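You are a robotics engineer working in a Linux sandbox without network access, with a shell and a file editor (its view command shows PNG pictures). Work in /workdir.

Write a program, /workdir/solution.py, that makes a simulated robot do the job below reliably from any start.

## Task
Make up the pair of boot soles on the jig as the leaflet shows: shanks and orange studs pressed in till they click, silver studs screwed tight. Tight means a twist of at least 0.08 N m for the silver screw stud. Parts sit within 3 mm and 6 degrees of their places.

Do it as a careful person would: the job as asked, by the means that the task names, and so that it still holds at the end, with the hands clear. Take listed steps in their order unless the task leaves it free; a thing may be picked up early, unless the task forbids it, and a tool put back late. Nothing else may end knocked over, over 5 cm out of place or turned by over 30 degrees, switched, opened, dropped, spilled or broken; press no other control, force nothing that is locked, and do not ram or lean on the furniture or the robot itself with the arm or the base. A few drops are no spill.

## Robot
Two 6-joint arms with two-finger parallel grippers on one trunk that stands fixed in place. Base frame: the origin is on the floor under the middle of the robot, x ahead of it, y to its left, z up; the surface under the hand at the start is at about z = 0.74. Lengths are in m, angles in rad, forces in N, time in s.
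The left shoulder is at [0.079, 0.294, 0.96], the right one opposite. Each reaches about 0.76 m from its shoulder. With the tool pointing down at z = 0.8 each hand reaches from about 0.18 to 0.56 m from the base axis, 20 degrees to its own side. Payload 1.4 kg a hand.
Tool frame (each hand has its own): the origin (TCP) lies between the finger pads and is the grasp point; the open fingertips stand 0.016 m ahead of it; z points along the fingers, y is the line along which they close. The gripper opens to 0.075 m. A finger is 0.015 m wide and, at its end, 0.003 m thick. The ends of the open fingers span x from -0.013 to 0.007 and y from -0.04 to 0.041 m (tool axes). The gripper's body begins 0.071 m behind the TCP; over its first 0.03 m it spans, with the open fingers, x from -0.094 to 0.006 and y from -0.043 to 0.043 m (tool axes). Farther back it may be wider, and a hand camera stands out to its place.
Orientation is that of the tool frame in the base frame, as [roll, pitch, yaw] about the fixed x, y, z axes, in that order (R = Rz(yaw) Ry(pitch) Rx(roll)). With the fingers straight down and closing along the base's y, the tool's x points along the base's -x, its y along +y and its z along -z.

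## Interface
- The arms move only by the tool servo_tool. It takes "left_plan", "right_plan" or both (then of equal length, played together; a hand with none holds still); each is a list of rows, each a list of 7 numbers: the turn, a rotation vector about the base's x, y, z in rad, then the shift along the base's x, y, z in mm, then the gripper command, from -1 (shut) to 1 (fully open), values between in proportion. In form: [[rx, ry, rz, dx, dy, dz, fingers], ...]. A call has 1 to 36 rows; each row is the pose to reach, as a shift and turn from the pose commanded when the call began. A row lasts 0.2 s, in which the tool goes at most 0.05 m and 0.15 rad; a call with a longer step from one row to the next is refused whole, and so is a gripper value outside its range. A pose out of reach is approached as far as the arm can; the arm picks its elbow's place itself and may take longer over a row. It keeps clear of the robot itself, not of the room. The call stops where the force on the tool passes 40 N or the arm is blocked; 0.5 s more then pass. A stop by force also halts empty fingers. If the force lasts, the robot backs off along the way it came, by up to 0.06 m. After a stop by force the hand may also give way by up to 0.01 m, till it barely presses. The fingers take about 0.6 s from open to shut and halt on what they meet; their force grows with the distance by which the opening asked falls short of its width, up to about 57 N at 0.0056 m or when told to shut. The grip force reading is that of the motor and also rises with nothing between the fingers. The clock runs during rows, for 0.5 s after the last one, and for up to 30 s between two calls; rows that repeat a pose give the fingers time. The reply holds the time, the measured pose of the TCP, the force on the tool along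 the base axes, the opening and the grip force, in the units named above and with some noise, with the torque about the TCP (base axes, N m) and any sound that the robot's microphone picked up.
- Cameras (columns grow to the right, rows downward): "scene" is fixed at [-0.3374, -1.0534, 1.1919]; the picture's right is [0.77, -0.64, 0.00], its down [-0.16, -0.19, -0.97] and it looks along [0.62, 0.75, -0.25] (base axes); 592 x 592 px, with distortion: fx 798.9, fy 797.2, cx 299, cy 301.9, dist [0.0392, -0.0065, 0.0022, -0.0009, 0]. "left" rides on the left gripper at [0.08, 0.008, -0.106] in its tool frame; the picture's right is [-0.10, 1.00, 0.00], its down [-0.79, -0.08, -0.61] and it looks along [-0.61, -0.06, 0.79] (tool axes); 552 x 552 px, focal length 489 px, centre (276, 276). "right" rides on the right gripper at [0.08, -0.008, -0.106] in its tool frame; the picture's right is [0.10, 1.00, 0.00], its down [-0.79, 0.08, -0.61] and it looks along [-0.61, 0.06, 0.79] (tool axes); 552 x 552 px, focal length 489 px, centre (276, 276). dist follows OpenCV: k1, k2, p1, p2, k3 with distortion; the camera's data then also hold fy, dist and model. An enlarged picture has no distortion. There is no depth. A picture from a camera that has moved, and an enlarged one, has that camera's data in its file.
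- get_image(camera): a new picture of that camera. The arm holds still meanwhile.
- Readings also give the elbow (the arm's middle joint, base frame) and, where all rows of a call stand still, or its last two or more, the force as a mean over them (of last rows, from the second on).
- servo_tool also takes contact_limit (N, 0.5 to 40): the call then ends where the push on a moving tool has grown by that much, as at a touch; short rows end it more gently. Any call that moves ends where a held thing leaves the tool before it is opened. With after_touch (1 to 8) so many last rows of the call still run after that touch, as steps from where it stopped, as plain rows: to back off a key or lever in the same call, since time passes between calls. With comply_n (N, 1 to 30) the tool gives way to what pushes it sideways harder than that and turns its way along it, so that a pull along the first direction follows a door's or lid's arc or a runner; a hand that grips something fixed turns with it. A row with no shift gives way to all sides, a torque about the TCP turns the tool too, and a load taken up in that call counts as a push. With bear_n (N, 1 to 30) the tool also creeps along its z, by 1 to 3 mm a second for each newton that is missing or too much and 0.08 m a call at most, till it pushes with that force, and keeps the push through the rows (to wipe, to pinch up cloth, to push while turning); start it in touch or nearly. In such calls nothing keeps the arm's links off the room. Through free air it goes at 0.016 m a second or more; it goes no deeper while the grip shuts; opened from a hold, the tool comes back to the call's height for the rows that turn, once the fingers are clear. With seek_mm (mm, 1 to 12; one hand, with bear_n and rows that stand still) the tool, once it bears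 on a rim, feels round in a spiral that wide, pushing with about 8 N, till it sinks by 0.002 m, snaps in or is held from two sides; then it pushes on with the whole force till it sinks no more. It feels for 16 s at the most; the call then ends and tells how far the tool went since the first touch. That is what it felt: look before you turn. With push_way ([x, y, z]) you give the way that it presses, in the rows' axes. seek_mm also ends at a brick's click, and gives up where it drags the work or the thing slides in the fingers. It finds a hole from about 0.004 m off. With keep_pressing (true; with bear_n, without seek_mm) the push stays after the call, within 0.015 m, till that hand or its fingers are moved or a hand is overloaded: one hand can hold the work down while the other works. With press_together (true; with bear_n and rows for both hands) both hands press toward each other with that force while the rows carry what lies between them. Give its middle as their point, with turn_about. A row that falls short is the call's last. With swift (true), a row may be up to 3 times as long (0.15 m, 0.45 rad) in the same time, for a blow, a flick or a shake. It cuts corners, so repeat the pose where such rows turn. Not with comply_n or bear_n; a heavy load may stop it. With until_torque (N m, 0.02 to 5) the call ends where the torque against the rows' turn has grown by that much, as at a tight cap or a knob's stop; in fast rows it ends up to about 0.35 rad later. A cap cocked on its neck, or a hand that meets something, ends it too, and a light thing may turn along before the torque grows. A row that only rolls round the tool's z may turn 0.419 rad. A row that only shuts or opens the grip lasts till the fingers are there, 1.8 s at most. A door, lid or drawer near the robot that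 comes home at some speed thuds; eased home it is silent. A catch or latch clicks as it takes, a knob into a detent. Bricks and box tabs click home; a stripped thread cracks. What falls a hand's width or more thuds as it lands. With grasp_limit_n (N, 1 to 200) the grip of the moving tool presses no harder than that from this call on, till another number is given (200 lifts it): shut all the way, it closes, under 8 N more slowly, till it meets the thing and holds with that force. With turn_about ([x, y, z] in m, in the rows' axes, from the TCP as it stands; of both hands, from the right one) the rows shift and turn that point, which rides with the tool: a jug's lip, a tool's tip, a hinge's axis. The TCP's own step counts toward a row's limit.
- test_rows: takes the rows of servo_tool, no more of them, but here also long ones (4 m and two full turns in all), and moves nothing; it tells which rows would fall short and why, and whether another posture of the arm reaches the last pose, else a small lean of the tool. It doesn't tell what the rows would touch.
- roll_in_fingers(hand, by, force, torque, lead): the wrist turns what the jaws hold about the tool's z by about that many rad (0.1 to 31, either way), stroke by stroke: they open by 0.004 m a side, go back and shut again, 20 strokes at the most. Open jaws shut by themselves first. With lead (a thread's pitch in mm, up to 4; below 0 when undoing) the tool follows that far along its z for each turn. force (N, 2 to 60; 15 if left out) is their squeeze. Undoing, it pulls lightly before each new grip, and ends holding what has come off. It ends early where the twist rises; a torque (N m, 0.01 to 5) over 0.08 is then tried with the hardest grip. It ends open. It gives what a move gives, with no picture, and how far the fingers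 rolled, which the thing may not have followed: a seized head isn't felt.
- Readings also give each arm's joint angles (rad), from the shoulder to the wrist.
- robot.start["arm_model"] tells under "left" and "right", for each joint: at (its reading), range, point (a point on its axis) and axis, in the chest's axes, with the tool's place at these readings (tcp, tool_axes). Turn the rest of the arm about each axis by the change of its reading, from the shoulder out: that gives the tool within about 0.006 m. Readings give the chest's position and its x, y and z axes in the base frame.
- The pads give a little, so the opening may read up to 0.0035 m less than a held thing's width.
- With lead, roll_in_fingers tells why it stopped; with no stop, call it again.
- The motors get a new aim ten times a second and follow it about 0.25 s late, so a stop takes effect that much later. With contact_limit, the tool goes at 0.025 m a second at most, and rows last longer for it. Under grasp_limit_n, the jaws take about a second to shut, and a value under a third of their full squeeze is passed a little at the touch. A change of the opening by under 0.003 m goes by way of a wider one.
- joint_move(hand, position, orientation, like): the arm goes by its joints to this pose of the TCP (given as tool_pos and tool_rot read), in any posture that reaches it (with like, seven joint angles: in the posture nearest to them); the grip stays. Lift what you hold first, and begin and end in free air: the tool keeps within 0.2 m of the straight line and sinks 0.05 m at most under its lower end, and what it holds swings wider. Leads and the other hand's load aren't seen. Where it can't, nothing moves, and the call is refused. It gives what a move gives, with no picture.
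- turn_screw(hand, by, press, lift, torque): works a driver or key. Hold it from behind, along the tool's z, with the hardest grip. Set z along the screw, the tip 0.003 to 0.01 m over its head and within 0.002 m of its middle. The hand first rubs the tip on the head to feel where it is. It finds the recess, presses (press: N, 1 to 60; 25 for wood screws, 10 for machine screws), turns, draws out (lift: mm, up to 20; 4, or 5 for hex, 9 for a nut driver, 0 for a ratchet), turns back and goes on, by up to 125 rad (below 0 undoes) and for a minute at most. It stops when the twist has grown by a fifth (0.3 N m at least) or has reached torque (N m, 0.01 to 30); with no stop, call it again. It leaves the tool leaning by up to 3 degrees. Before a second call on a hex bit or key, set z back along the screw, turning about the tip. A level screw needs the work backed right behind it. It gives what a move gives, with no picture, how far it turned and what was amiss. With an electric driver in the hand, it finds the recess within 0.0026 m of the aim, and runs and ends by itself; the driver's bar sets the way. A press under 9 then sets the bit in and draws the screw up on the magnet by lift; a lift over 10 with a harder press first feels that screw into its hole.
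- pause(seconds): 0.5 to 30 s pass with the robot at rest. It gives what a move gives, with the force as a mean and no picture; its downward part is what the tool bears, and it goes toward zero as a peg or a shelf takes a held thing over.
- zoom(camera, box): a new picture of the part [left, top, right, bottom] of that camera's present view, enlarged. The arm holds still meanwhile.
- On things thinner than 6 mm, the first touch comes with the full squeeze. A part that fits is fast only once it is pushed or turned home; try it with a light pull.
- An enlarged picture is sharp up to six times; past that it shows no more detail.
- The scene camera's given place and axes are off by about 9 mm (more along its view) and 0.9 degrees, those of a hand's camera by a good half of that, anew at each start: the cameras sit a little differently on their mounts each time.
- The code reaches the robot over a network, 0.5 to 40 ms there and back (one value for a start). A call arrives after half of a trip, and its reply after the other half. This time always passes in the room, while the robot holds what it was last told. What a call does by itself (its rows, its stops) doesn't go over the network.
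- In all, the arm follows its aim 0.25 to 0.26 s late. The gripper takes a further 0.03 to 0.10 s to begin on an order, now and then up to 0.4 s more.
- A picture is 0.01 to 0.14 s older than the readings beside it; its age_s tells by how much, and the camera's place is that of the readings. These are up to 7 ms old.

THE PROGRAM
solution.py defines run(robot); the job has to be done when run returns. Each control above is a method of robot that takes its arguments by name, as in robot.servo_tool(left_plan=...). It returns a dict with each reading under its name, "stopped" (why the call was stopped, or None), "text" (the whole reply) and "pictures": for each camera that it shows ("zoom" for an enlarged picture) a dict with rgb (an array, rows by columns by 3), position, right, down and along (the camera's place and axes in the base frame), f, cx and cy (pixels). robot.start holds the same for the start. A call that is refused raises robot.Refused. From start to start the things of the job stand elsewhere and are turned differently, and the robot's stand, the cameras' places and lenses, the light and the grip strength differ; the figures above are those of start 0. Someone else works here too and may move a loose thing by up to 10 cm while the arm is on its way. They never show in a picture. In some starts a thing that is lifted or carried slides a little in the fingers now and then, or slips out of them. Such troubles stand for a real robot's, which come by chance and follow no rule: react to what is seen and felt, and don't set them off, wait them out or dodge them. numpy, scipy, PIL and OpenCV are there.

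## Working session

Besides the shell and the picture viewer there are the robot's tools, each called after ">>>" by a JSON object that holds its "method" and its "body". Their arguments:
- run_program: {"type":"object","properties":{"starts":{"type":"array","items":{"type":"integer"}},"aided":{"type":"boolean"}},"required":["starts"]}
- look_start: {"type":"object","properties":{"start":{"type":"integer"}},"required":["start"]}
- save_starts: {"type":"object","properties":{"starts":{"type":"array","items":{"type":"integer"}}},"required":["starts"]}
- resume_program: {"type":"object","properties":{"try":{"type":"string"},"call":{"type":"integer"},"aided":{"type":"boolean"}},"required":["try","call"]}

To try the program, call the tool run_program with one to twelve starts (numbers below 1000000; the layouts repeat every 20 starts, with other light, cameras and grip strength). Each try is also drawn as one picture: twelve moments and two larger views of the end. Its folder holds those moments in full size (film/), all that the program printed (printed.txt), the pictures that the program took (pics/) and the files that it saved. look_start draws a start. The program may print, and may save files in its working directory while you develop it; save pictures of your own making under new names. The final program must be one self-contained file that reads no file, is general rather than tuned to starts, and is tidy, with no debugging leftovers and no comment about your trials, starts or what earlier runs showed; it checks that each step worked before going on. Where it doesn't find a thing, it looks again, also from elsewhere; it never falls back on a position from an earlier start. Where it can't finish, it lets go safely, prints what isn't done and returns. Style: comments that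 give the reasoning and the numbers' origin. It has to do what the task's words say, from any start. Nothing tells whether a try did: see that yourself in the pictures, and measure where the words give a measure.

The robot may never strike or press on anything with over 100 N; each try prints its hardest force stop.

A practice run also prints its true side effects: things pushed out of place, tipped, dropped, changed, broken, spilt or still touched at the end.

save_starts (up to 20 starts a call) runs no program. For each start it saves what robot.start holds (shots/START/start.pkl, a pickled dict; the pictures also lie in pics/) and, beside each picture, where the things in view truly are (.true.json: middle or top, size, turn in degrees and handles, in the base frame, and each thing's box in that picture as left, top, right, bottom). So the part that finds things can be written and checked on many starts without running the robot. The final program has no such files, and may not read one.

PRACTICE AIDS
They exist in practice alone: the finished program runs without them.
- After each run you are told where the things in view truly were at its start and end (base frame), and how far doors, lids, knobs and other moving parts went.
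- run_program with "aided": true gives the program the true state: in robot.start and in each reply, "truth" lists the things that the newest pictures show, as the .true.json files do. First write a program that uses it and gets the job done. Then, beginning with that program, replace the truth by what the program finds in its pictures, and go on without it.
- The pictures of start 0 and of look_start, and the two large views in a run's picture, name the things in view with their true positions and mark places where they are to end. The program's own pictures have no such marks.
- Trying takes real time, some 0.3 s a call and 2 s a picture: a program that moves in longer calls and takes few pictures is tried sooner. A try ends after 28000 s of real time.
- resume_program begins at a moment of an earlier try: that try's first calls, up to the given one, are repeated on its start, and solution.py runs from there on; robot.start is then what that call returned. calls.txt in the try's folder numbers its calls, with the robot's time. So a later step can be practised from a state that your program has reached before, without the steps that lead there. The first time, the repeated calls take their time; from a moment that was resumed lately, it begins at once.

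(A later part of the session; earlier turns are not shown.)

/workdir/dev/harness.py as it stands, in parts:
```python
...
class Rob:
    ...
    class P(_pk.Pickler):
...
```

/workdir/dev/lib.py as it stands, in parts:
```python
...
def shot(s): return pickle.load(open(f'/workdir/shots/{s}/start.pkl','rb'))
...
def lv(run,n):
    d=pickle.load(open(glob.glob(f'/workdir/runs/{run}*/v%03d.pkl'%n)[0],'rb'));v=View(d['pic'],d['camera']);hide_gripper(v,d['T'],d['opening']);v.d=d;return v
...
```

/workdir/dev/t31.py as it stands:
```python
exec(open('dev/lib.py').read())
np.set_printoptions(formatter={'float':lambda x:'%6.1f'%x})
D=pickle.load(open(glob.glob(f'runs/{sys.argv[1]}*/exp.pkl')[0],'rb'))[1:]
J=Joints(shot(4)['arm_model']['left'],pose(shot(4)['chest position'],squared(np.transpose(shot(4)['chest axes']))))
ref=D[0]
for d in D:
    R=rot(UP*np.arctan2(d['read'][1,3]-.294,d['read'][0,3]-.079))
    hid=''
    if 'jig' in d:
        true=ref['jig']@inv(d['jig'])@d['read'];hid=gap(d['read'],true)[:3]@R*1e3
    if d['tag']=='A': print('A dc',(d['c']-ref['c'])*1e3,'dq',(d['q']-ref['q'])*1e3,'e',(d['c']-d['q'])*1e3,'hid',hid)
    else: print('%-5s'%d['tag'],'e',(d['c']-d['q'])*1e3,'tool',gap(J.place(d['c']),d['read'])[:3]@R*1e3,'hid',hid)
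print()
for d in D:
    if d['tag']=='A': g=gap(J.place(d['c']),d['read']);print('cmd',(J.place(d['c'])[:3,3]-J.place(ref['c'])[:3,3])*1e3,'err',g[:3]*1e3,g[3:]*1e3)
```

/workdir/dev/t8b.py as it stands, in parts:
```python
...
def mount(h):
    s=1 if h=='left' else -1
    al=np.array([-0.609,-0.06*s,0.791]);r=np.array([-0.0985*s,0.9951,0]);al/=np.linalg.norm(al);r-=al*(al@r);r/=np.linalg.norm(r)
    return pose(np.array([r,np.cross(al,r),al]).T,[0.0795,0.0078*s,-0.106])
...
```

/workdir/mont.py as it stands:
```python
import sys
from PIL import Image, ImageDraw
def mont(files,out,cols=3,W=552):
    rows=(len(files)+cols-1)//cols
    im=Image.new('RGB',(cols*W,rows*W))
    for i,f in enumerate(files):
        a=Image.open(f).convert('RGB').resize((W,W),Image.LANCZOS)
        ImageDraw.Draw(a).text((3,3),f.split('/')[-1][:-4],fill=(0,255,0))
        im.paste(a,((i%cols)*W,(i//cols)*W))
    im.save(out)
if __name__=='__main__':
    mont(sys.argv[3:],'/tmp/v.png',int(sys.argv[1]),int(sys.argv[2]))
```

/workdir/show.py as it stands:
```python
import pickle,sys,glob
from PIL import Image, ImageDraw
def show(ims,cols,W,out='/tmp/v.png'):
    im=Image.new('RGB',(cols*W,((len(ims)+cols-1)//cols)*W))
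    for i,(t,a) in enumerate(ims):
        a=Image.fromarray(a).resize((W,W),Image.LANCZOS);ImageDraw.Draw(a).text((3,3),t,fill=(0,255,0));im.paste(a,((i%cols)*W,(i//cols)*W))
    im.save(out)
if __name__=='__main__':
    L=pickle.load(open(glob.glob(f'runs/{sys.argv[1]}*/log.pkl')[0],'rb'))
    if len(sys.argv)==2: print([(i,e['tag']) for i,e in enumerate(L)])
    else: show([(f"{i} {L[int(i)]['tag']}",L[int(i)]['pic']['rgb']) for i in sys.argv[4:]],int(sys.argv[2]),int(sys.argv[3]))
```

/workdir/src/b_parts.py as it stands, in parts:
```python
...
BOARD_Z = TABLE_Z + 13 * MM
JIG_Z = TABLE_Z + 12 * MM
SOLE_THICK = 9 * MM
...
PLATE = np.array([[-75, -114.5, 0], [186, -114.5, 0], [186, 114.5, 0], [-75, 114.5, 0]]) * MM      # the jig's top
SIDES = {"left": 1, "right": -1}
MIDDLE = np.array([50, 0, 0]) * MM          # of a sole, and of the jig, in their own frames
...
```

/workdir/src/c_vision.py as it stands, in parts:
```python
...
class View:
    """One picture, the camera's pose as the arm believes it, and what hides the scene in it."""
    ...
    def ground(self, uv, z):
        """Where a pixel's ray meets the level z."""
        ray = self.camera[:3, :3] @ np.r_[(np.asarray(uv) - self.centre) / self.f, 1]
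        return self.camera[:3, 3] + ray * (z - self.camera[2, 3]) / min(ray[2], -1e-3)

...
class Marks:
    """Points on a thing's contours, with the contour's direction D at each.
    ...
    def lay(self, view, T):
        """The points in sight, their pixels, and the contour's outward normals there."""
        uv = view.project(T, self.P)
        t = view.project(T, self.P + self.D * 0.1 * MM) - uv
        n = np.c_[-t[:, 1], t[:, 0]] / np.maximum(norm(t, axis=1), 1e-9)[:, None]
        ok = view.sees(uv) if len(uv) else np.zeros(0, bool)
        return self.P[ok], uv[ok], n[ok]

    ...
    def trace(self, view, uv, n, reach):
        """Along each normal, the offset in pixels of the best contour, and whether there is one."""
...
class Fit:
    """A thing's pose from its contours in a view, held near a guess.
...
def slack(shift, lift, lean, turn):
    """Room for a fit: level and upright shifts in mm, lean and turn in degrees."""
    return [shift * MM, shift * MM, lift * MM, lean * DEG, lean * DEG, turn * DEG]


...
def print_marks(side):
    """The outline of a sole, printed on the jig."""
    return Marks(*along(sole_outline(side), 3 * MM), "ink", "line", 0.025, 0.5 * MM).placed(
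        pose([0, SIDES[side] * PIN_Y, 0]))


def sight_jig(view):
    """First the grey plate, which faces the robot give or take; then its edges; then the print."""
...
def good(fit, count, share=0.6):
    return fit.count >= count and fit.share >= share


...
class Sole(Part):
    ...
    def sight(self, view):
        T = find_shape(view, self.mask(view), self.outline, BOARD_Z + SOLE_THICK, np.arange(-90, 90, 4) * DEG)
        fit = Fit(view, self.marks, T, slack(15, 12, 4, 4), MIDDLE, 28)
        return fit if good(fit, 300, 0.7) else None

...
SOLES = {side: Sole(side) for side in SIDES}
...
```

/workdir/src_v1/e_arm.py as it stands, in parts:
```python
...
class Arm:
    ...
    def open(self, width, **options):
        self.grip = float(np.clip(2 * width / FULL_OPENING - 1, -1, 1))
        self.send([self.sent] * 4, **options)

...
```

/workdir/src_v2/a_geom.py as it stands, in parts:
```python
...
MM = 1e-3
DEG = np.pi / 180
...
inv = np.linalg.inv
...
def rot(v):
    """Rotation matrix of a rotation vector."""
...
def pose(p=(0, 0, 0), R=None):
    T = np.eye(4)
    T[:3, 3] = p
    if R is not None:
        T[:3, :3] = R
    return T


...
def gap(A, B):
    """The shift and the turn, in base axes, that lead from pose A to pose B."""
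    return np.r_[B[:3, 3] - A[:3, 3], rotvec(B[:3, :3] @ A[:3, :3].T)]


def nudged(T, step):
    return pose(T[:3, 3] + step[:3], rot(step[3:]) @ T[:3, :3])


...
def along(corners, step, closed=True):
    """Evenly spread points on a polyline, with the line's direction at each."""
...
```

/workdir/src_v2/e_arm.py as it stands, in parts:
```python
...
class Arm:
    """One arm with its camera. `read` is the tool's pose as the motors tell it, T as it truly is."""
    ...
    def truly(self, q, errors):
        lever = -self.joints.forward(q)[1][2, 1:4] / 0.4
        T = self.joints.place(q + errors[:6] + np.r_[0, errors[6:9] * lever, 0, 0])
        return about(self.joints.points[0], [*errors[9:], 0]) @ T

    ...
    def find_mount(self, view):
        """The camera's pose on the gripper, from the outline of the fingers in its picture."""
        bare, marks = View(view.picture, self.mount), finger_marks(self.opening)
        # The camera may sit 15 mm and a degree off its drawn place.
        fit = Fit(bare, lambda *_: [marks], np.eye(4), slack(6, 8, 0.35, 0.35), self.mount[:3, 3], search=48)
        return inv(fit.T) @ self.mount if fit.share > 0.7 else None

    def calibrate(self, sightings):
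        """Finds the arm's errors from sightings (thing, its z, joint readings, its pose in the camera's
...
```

```bash
cd /workdir; python3 dev/t31.py 022 2>&1 | head -70
```

```text
go    e [   5.4    4.9   -4.0   -5.1    7.2    7.5] tool [  -1.9    2.0    0.9] hid 
one   e [   5.5    4.8   -3.0   -6.1    7.2    7.6] tool [  -1.8    2.0    1.1] hid 
one   e [   5.5    4.8   -3.0   -6.1    7.2    7.6] tool [  -1.8    2.0    1.1] hid 
one   e [   5.5    4.8   -3.0   -6.1    7.2    7.6] tool [  -1.8    2.0    1.1] hid 
one   e [   5.3    4.6   -2.7   -6.2    7.1    7.4] tool [  -1.8    1.9    1.1] hid 
one   e [   5.3    4.6   -2.7   -6.2    7.1    7.4] tool [  -1.8    1.9    1.1] hid 
one   e [   5.3    4.6   -2.7   -6.2    7.1    7.4] tool [  -1.8    1.9    1.1] hid 
pause e [   5.3    4.6   -2.7   -6.2    7.1    7.4] tool [  -1.8    1.9    1.1] hid 
pause e [   5.2    4.1   -1.6   -6.7    7.1    7.3] tool [  -1.6    1.9    1.1] hid 
pause e [   5.2    4.1   -1.6   -6.7    7.1    7.3] tool [  -1.6    1.9    1.1] hid 
pause e [   5.2    4.1   -1.6   -6.7    7.1    7.3] tool [  -1.6    1.9    1.1] hid 
four  e [   5.2    4.1   -1.6   -6.7    7.1    7.3] tool [  -1.6    1.9    1.1] hid 
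four  e [   4.7    5.7   -5.0   -3.1    6.2    7.2] tool [  -1.6    1.8    1.1] hid 
four  e [   4.8    5.3   -4.3   -3.4    6.3    7.3] tool [  -1.5    1.8    1.1] hid 
four  e [   4.8    5.3   -4.3   -3.4    6.3    7.3] tool [  -1.5    1.8    1.1] hid 
slow  e [   4.8    6.2   -2.0   -6.0    8.1    7.3] tool [  -1.3    1.4    2.1] hid 
slow  e [   3.7    9.2   -1.7   -4.3    7.2    5.2] tool [  -0.3    0.9    3.8] hid 
slow  e [   2.7    9.4   -4.1   -4.2    7.4    4.1] tool [  -1.0    0.4    3.2] hid 
slow  e [   2.9    4.5    1.5   -9.2    7.0    3.6] tool [  -1.2    0.5    2.1] hid 
slow  e [   3.0    5.7    0.1   -9.0    7.0    3.6] tool [  -1.4    0.6    2.3] hid 
slow  e [   2.5    6.6    0.5  -11.7    6.0    4.8] tool [  -1.8    0.5    2.7] hid 
fast  e [   1.8    3.8    5.9  -11.3    5.8    2.8] tool [  -0.4    0.1    3.0] hid 
fast  e [   2.4    4.5   -1.1   -4.5    6.9    5.2] tool [  -0.9    0.3    1.6] hid 
fast  e [   2.4    7.0    1.1  -12.1    4.9    3.0] tool [  -1.6    0.6    3.1] hid 
fast  e [   2.4    7.8    1.2   -8.4    5.4    3.7] tool [  -0.6    0.5    3.7] hid 
fast  e [   3.0    7.2   -1.2   -5.5    5.7    4.2] tool [  -0.7    0.8    2.9] hid 
fast  e [   2.5    7.6   -2.2   -4.8    5.4    3.7] tool [  -0.8    0.5    2.8] hid 
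mid   e [   2.5    4.7    1.5   -9.5    6.8    3.2] tool [  -1.2    0.3    2.2] hid 
mid   e [   2.3    3.1    0.6   -8.4    5.9    4.6] tool [  -1.4    0.4    1.2] hid 
mid   e [   2.4    9.3   -3.2   -7.5    6.1    3.4] tool [  -1.5    0.4    3.2] hid 
mid   e [   2.5    3.9    5.4  -10.6    6.5    4.4] tool [  -0.4    0.4    2.9] hid 
mid   e [   2.4    6.5    1.8   -9.8    6.1    3.4] tool [  -0.9    0.4    3.2] hid 
mid   e [   3.2    5.2   -3.0   -7.7    6.6    5.3] tool [  -2.1    0.8    1.2] hid 
go    e [   2.8    8.9   -2.1   -9.9    8.2    5.5] tool [  -1.3    0.6    3.1] hid 
one   e [   2.8    8.9   -2.1   -9.9    8.2    5.5] tool [  -1.3    0.6    3.1] hid 
one   e [   2.8    8.9   -2.1   -9.9    8.2    5.5] tool [  -1.3    0.6    3.1] hid 
one   e [   2.6    8.7   -1.8  -10.1    8.1    5.4] tool [  -1.3    0.5    3.1] hid 
one   e [   2.6    8.7   -1.8  -10.1    8.1    5.4] tool [  -1.3    0.5    3.1] hid 
one   e [   2.6    8.7   -1.8  -10.1    8.1    5.4] tool [  -1.3    0.5    3.1] hid 
one   e [   2.6    8.7   -1.8  -10.1    8.1    5.4] tool [  -1.3    0.5    3.1] hid 
pause e [   2.4    8.5   -1.4  -10.3    8.0    5.3] tool [  -1.3    0.4    3.1] hid 
pause e [   2.4    8.5   -1.4  -10.3    8.0    5.3] tool [  -1.3    0.4    3.1] hid 
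pause e [   2.4    8.5   -1.4  -10.3    8.0    5.3] tool [  -1.3    0.4    3.1] hid 
pause e [   2.3    8.3   -1.1  -10.5    7.9    5.1] tool [  -1.3    0.3    3.1] hid 
four  e [   2.3    7.9   -0.2  -10.9    7.9    5.2] tool [  -1.2    0.4    3.1] hid 
four  e [   2.3    7.9   -0.2  -10.9    7.9    5.2] tool [  -1.2    0.4    3.1] hid 
four  e [   2.1    7.6    0.0  -10.8    7.8    5.0] tool [  -1.1    0.3    3.0] hid 
four  e [   2.1    7.6    0.0  -10.8    7.8    5.0] tool [  -1.1    0.3    3.0] hid 
slow  e [   2.9    9.6   -9.2   -1.6    7.8    6.1] tool [  -1.5    0.8    2.0] hid 
slow  e [   3.5   10.0   -6.1   -7.0    8.7    6.1] tool [  -1.7    1.1    2.7] hid 
slow  e [   2.4    8.7   -2.9   -7.0    7.5    5.7] tool [  -1.0    0.5    3.1] hid 
slow  e [   3.0    6.3   -0.4   -9.0    8.3    5.7] tool [  -1.1    0.7    2.3] hid 
slow  e [   2.9    9.1   -4.3   -4.5    9.5    6.4] tool [  -0.8    0.5    3.1] hid 
slow  e [   3.0    7.7   -3.6   -7.2    8.3    5.7] tool [  -1.4    0.7    2.2] hid 
fast  e [   2.5   10.8   -7.5   -3.4    7.9    4.5] tool [  -1.2    0.5    3.1] hid 
fast  e [   2.1   11.3   -4.6   -4.9    7.2    4.7] tool [  -0.6    0.3    4.3] hid 
fast  e [   2.7    5.0    3.3   -8.3    8.0    4.7] tool [  -0.1    0.5    3.0] hid 
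fast  e [   3.1    9.0   -3.0   -6.4    6.4    4.9] tool [  -0.9    1.1    3.3] hid 
fast  e [   3.3    7.4    5.0  -10.4    8.0    5.6] tool [   0.3    0.9    4.8] hid 
fast  e [   1.9    9.0   -1.2   -9.2    6.5    4.5] tool [  -0.9    0.3    3.6] hid 
mid   e [   2.2    4.1   -2.5   -7.3    6.4    4.5] tool [  -1.6    0.5    0.5] hid 
mid   e [   2.0    7.5   -5.2   -6.1    5.8    4.8] tool [  -1.6    0.5    1.7] hid 
mid   e [   3.4    8.0   -9.9   -1.7    6.7    5.9] tool [  -2.0    1.3    0.8] hid 
mid   e [   2.0    8.0   -4.8   -6.9    5.8    4.8] tool [  -1.6    0.5    2.0] hid 
mid   e [   1.8   11.2   -8.8   -4.2    5.1    5.1] tool [  -1.7    0.5    2.8] hid 
mid   e [   1.8    5.8   -1.8   -7.8    5.7    4.7] tool [  -1.3    0.4    1.7] hid 
```

```bash
cd /workdir; d=$(ls -d runs/020_start4*); python3 mont.py 3 520 $d/o012.jpg $d/o016.jpg $d/o018.jpg $d/o025.jpg $d/o030.jpg $d/o032.jpg
```

```text
(no output)
```

View /tmp/v.png

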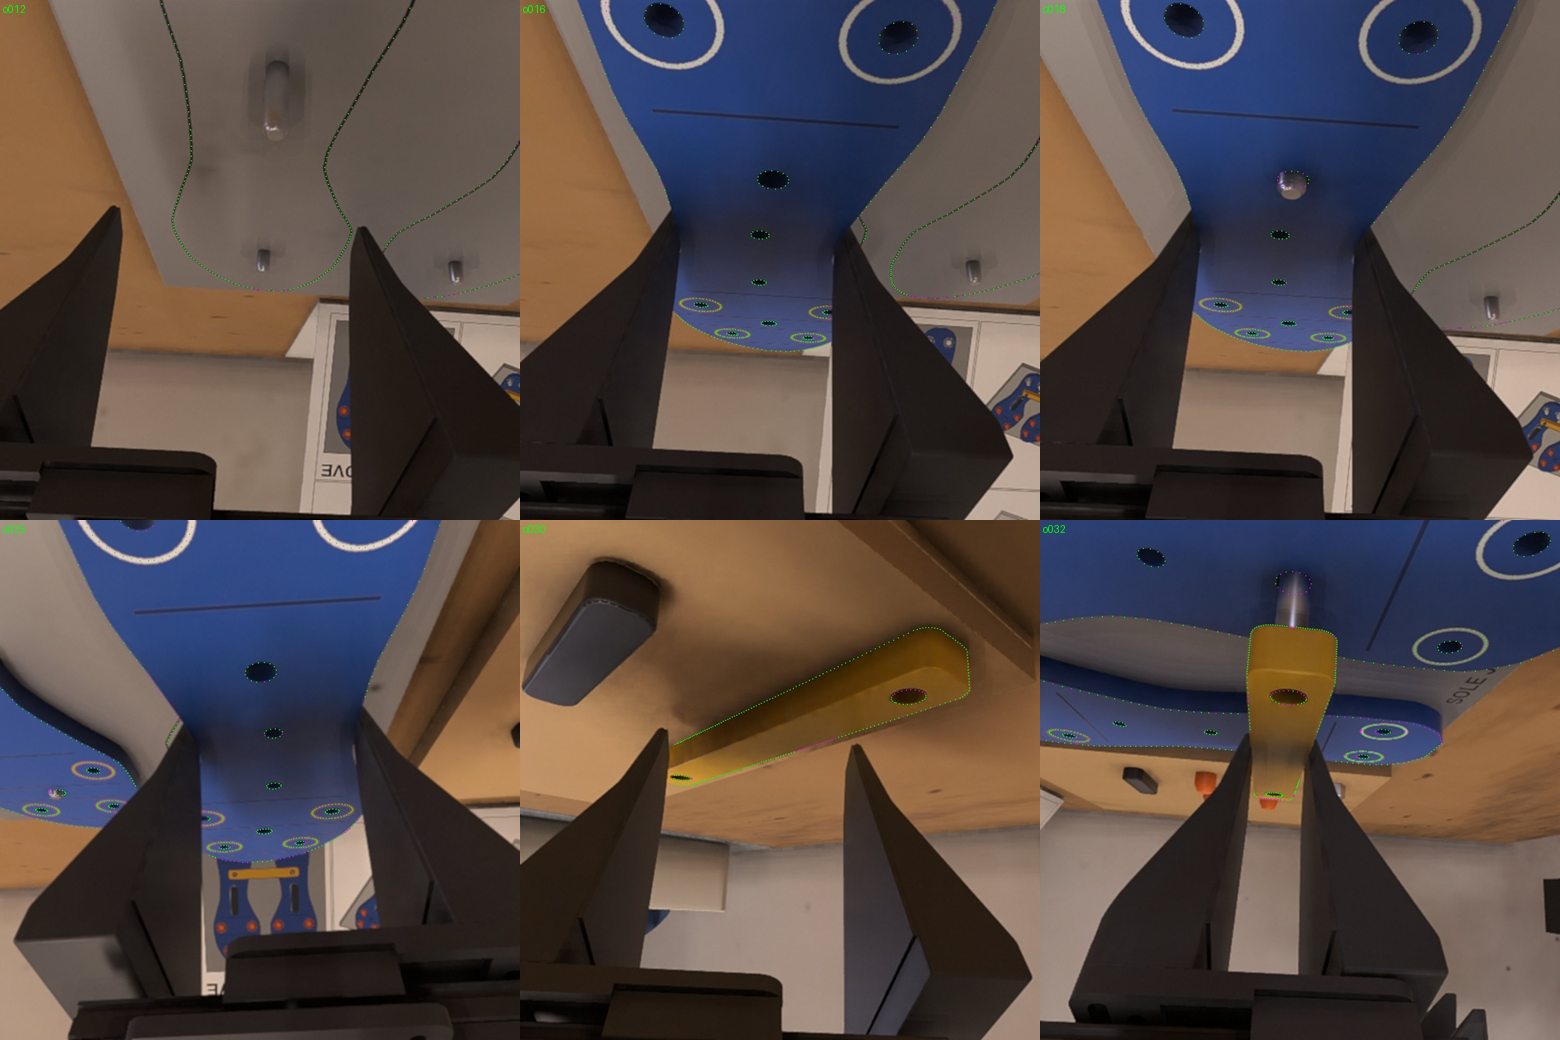

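```bash
cd /workdir; cat > dev/t32.py <<'E'
exec(open('dev/lib.py').read())
import re
for run in ['020_start%d'%i for i in range(6)]+['019_start0','019_start1']:
    L=open(glob.glob(f'runs/{run}*/dev.txt')[0]).read().split('\n');pic=None
    for l in L:
        m=re.match(r'#\d+ pic (\d+) (\w+)',l)
        if m: pic=int(m[1]);side=m[2]
        if l.startswith('   fit survey'):
            v=lv(run,pic);nums=re.findall(r'\[([^\]]*)\]',l);p=np.array(nums[-2].split(),float)*MM;r=np.array(nums[-1].split(),float)*DEG
            T=pose(p,rot(r));f=Fit(v,lambda *_:[print_marks(s) for s in SIDES],T,slack(3,2,.7,1),MIDDLE,4)
            m=Marks(*along(PLATE,4*MM),'grey','edge',0.08);P,uv,n=m.lay(v,f.T);off,ok=m.trace(v,uv,n,8)
            w=View(v.picture,inv(f.T)@v.camera);G=np.array([w.ground(u,0) for u in uv+n*off[:,None]])*1e3
            s=ok&(abs(P[:,1])>.114)&(P[:,0]<.15);far=ok&(P[:,0]>.185)
            print(run,side,'side edge',np.round(np.percentile(G[s,1],[20,50,80]),2),'n',s.sum(),'/',((abs(P[:,1])>.114)&(P[:,0]<.15)).sum(),'near/far',np.round([np.median(G[s&(P[:,0]<.03),1]),np.median(G[s&(P[:,0]>.06),1])],2),'far edge',np.round(np.median(G[far,0]),1),far.sum())
E
python3 dev/t32.py; d=$(ls -d runs/020_start5*); cut -c1-230 $d/dev.txt | head -40
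```

```text
020_start0 left side edge [114.52 114.55 114.6 ] n 38 / 38 near/far [114.56 114.55] far edge 186.0 38
020_start0 right side edge [-114.56 -114.53 -114.51] n 39 / 39 near/far [-114.52 -114.53] far edge 185.9 34
020_start1 left side edge [114.46 114.5  114.53] n 43 / 43 near/far [114.48 114.49] far edge 185.9 41
020_start1 right side edge [-114.62 -114.57 -114.54] n 41 / 41 near/far [-114.57 -114.58] far edge 185.9 44
020_start2 left side edge [114.55 114.59 114.64] n 41 / 41 near/far [114.6  114.58] far edge 186.3 39
020_start2 right side edge [-114.66 -114.61 -114.55] n 41 / 41 near/far [-114.55 -114.64] far edge 185.9 39
020_start3 left side edge [114.75 114.82 114.87] n 38 / 38 near/far [114.76 114.85] far edge 186.4 42
020_start3 right side edge [-114.68 -114.62 -114.59] n 38 / 38 near/far [-114.6  -114.64] far edge 186.1 40
020_start4 left side edge [114.7  114.75 114.82] n 41 / 41 near/far [114.72 114.74] far edge 186.6 41
020_start4 right side edge [-114.64 -114.56 -114.52] n 42 / 42 near/far [-114.51 -114.62] far edge 186.1 44
019_start0 left side edge [114.53 114.58 114.63] n 39 / 39 near/far [114.58 114.57] far edge 186.1 37
019_start0 right side edge [-114.57 -114.54 -114.51] n 36 / 36 near/far [-114.53 -114.55] far edge 185.9 34
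#1 t=2.7  right go<park<use  (10, array([25.7, 80.4, -47.0])) -> [298.7 -362.1 940.4] F [-0.2, 0.3, 0.5] M [-0.02, 0.03, 0.05] w 0.0751 0.0   2.0s
#2 t=6.1  left go<search<survey  (14, array([92.7, 175.9, -112.2])) -> [419.9 402.9 902.5] F [0.4, -0.1, 1.0] M [-0.01, 0.03, -0.02] w 0.0749 0.0   2.9s
#3 pic 1 left ['search', 'survey'] 2.3s
   fit sight share 1.00 n 486 x [-1.1 0.8 2.8 -0.1 -1.3 -0.8 -0.0 0.7 0.8 -0.2] doubt [0.4 0.2 0.5 0.2 0.2 0.1] T [525.0 356.2 763.2] [-0.0 -1.3 5.2]
   mount 0.99 [-4.9 0.6 1.0 0.5 -0.4 0.0 -0.1]
#4 t=10.6  left go<look_round<survey  (15, array([143.7, -40.2, -85.5])) -> [561.4 359.8 813.6] F [-1.0, 1.1, 0.4] M [-0.01, 0.04, -0.04] w 0.0749 0.1   3.6s
#5 pic 2 left ['look_round', 'survey'] 1.6s
   fit look_round share 0.13 n 51 x [4.7 9.9 1.2 -0.1 0.3 2.8 0.0 0.1 0.1 0.0] doubt [2.0 0.1 1.3 1.0 0.4 0.1] T [529.0 364.0 764.7] [-0.2 -1.0 8.0]
#6 t=15.4  left go<search<survey  (20, array([-153.7, -319.8, 85.5])) -> [410.0 41.2 902.7] F [0.0, 0.4, 0.7] M [0.01, 0.06, -0.05] w 0.0749 0.2   4.1s
#7 pic 3 left ['search', 'survey'] 2.1s
   fit sight_jig share 1.00 n 95 x [0.3 2.7 4.8 -1.6 -1.1 -0.7 0.0] doubt [0.9 0.2 1.9 0.8 0.6 0.3] T [518.4 18.4 755.4] [-1.6 -1.2 7.3]
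   fit sight_jig share 0.99 n 295 x [1.4 -0.3 -0.7 -0.2 0.2 -0.1 -0.0 -0.0] doubt [0.2 0.1 0.2 0.2 0.1 0.0] T [519.8 18.3 754.9] [-1.8 -1.0 7.2]
   mount 0.96 [-4.9 0.5 0.9 0.4 -0.4 -0.0 -0.0]
#8 t=20.5  left go<look_round<survey  (20, array([101.6, 30.9, -46.3])) -> [511.3 73.4 855.6] F [-2.7, 0.5, 0.0] M [0.01, 0.0, -0.02] w 0.0749 0.1   4.1s
#9 pic 4 left ['look_round', 'survey'] 1.5s
   fit look_round share 0.99 n 266 x [-10.0 -11.5 -0.5 -0.0 2.3 -0.3 -0.0 -0.0] doubt [0.2 0.2 0.3 0.1 0.1 0.1] T [511.3 6.0 756.6] [-1.9 1.3 6.9]
   mount 0.99 [-4.9 0.6 1.0 0.4 -0.4 0.0 -0.1]
#10 t=24.9  left go<look_round<survey  (18, array([99.7, 11.9, -23.4])) -> [609.6 85.6 830.4] F [-1.6, 1.3, 0.3] M [0.01, 0.03, -0.04] w 0.0749 0.1   3.8s
#11 pic 5 left ['look_round', 'survey'] 1.2s
   fit look_round share 0.14 n 24 x [8.6 -3.8 10.7 0.1 -2.1 1.1 -0.0 0.0] doubt [2.6 1.5 0.9 0.4 0.5 1.1] T [528.8 14.9 763.9] [-1.5 -3.1 8.4]
```

```bash
cd /workdir; cat > dev/t33.py <<'E'
exec(open('dev/lib.py').read())
np.set_printoptions(formatter={'float':lambda x:'%5.1f'%x})
import time
class R: pass
for st in range(6):
  run='020_start%d'%st
  for side,pics in(('left',range(1,7)),('right',range(7,13))):
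    try: V=[lv(run,n) for n in pics]
    except Exception as e:
        V=[lv(run,n) for n in pics if glob.glob(f'runs/{run}*/v%03d.pkl'%n)]
    if not V: continue
    for shared in(1,0):
        r=R();r.start=shot(st);arm=Arm(r,side);S=[];M=[];out=[]
        def place(thing):
            _,_,q,seen=[s for s in S if s[0]==thing][0];return arm.truly(q,arm.errors)@arm.mount@seen@pose(-MIDDLE)
        for k,v in enumerate(V):
            v.camera=arm.truly(v.d['q'],arm.errors)@arm.mount
            m=arm.find_mount.__func__(type('A',(),dict(mount=arm.mount,opening=v.d['opening']))(),v)
            if m is not None: M.append(m)
            arm.mount=nudged(arm.mount,np.median([gap(arm.mount,m) for m in M],axis=0))
            v.camera=arm.truly(v.d['q'],arm.errors)@arm.mount
            thing,z=('sole',BOARD_Z+SOLE_THICK) if k<2 else ('jig',JIG_Z)
            if k==0: f=SOLES[side].sight(v)
            elif k==2: f=sight_jig(v)
            else:
                marks=SOLES[side].marks if k<2 else (lambda *_:[print_marks(s) for s in SIDES]);T=place(thing)
                for search in(40,80):
                    f=Fit(v,marks,T,slack(8,8,2,2),MIDDLE,search)
                    if good(f,100,.7): break
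                out.append('%d:%.2f %s'%(search,f.share,gap(T@pose(MIDDLE),f.T@pose(MIDDLE))[:3]*1e3))
                if not good(f,100,.7): continue
            S.append((thing if shared or k!=1 else 'sole2',z,v.d['q'],inv(v.camera)@f.T@pose(MIDDLE)))
            if k<5: t0=time.time();arm.calibrate(S);dt=time.time()-t0
        print(st,side,shared,*out,'sole',place('sole')[:3,3]*1e3,'jig',place('jig')[:3,3]*1e3,'%.1fs'%dt)
E
python3 dev/t33.py
```

```text
0 left 1 80:0.04 [ -5.0 -21.7   2.2] 40:0.95 [ -0.6  -2.4  -0.4] 40:0.96 [  0.6  -3.3  -0.6] 40:0.99 [  1.0   0.1  -0.2] sole [513.3 372.9 761.5] jig [509.5  24.3 751.3] 0.2s
0 left 0 80:0.04 [ -5.0 -21.7   2.2] 40:0.95 [ -0.6  -2.4  -0.4] 40:0.96 [  0.6  -3.3  -0.6] 40:0.99 [  1.0   0.1  -0.2] sole [513.3 372.9 761.5] jig [509.5  24.3 751.3] 0.2s
0 right 1 40:0.98 [  2.3  -0.5   0.8] 40:0.99 [  2.8  -1.2   1.3] 40:0.98 [  1.4  -1.4  -1.2] 40:0.99 [  1.5  -0.7  -0.3] sole [491.9 -440.5 761.7] jig [504.3  19.8 751.1] 0.3s
0 right 0 40:0.98 [  2.3  -0.5   0.8] 40:0.99 [  2.4  -0.7   1.2] 40:0.98 [  2.0   0.9  -0.7] 40:0.99 [  1.6  -0.2  -0.2] sole [491.2 -440.6 761.7] jig [504.1  19.3 751.1] 0.3s
1 left 1 40:0.96 [  0.9   2.5  -1.0] 40:0.96 [  2.3   0.2   1.4] 40:0.98 [  2.1  -1.2  -0.0] 40:0.96 [  1.3  -0.1  -0.3] sole [505.5 367.9 761.7] jig [508.9  22.6 751.2] 0.3s
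1 left 0 40:0.96 [  0.9   2.5  -1.0] 40:0.96 [  2.5   0.3   1.6] 40:0.97 [  2.9  -1.8   0.1] 40:0.96 [  1.3  -0.1  -0.3] sole [505.4 367.9 761.7] jig [508.9  22.6 751.2] 0.4s
1 right 1 40:0.99 [  2.6  -2.4   0.2] 40:0.99 [  3.5  -0.6   2.4] 40:0.95 [  2.2   0.5  -0.6] 40:0.96 [  2.4  -0.4  -0.1] sole [494.0 -432.9 761.9] jig [513.7  21.1 750.9] 0.1s
1 right 0 40:0.99 [  2.6  -2.4   0.2] 40:0.99 [  3.2  -0.5   2.1] 40:0.95 [  4.0   2.9   0.4] 40:0.96 [  2.6  -0.1  -0.1] sole [494.0 -432.9 761.9] jig [513.7  21.0 750.9] 0.3s
2 left 1 40:0.97 [  1.5  -4.4  -0.2] 40:0.99 [  2.0   0.5   1.0] 40:0.99 [  1.5  -0.1  -0.1] 40:0.96 [  1.3   0.1  -0.5] sole [493.6 373.5 761.6] jig [503.9  18.2 751.3] 0.2s
2 left 0 40:0.97 [  1.5  -4.4  -0.2] 40:0.99 [  2.1   0.5   1.0] 40:0.99 [  2.1  -0.5   0.1] 40:0.96 [  1.3   0.1  -0.5] sole [493.7 373.5 761.6] jig [503.9  18.2 751.3] 0.2s
2 right 1 40:0.98 [  3.7   3.8   0.1] 40:0.99 [  2.5  -1.0   1.9] 40:0.99 [  1.5   0.1  -0.1] 40:0.94 [  1.6  -0.3   0.0] sole [502.3 -449.5 761.8] jig [509.0  11.6 750.8] 0.2s
2 right 0 40:0.98 [  3.7   3.8   0.1] 40:0.99 [  2.3  -0.9   1.6] 40:0.99 [  3.2   2.2   0.6] 40:0.94 [  1.8  -0.1  -0.0] sole [502.1 -449.6 761.9] jig [509.0  11.5 750.8] 0.3s
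3 left 1 40:0.95 [  4.7   7.0   0.4] 40:0.97 [  2.2   0.7   0.7] 40:0.96 [  2.1  -0.9  -0.2] 40:0.94 [  1.9   0.4  -0.5] sole [523.4 354.9 761.7] jig [506.7  10.4 751.3] 0.2s
3 left 0 40:0.95 [  4.7   7.0   0.4] 40:0.97 [  2.2   0.7   0.7] 40:0.96 [  2.6  -1.8   0.2] 40:0.93 [  1.8   0.4  -0.4] sole [523.5 354.9 761.7] jig [506.7  10.4 751.3] 0.2s
3 right 1 40:0.99 [  2.2   0.6  -0.2] 40:0.97 [  2.7  -1.8   1.5] 40:0.95 [  1.9   0.5   0.3] 40:0.97 [  1.7  -0.7   0.1] sole [514.0 -427.1 761.9] jig [511.4  18.6 751.1] 0.2s
3 right 0 40:0.99 [  2.2   0.6  -0.2] 40:0.97 [  2.6  -1.7   1.3] 40:0.95 [  3.0   2.6   0.9] 40:0.97 [  1.7  -0.5   0.1] sole [513.8 -427.2 761.9] jig [511.4  18.4 751.0] 0.3s
4 left 1 40:0.97 [  3.6   3.1  -0.1] 40:0.88 [  2.3   0.6   1.1] 40:0.92 [  2.3  -1.5   0.1] 40:0.94 [  2.1  -0.1  -0.1] sole [512.0 341.7 761.7] jig [511.0  12.7 751.3] 0.1s
4 left 0 40:0.97 [  3.6   3.1  -0.1] 40:0.88 [  2.4   0.6   1.1] 40:0.92 [  3.0  -2.2   0.4] 40:0.94 [  2.0  -0.0  -0.1] sole [511.8 341.5 761.7] jig [510.8  12.8 751.3] 0.2s
4 right 1 40:0.99 [  2.5   0.6   0.2] 40:0.97 [  3.1  -0.2   1.6] 40:0.97 [  1.6   0.8   0.0] 40:0.95 [  1.4  -0.0   0.1] sole [493.1 -436.3 761.9] jig [500.2  18.6 751.0] 0.1s
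4 right 0 40:0.99 [  2.5   0.6   0.2] 40:0.97 [  2.9   0.1   1.4] 40:0.97 [  2.7   2.9   0.6] 40:0.95 [  1.5   0.2   0.2] sole [492.8 -436.3 762.0] jig [500.2  18.5 751.0] 0.4s
5 left 1 80:0.97 [ -1.8 -22.1   1.6] 40:0.99 [  2.3  -0.1   0.9] 40:0.96 [  2.1  -0.9  -0.3] sole [504.3 349.1 761.5] jig [504.2  19.6 751.3] 0.3s
5 left 0 80:0.97 [ -1.8 -22.1   1.6] 40:0.99 [  2.2  -0.2   0.9] 40:0.95 [  2.6  -2.0  -0.0] sole [504.5 349.3 761.5] jig [504.4  19.6 751.3] 0.3s
```

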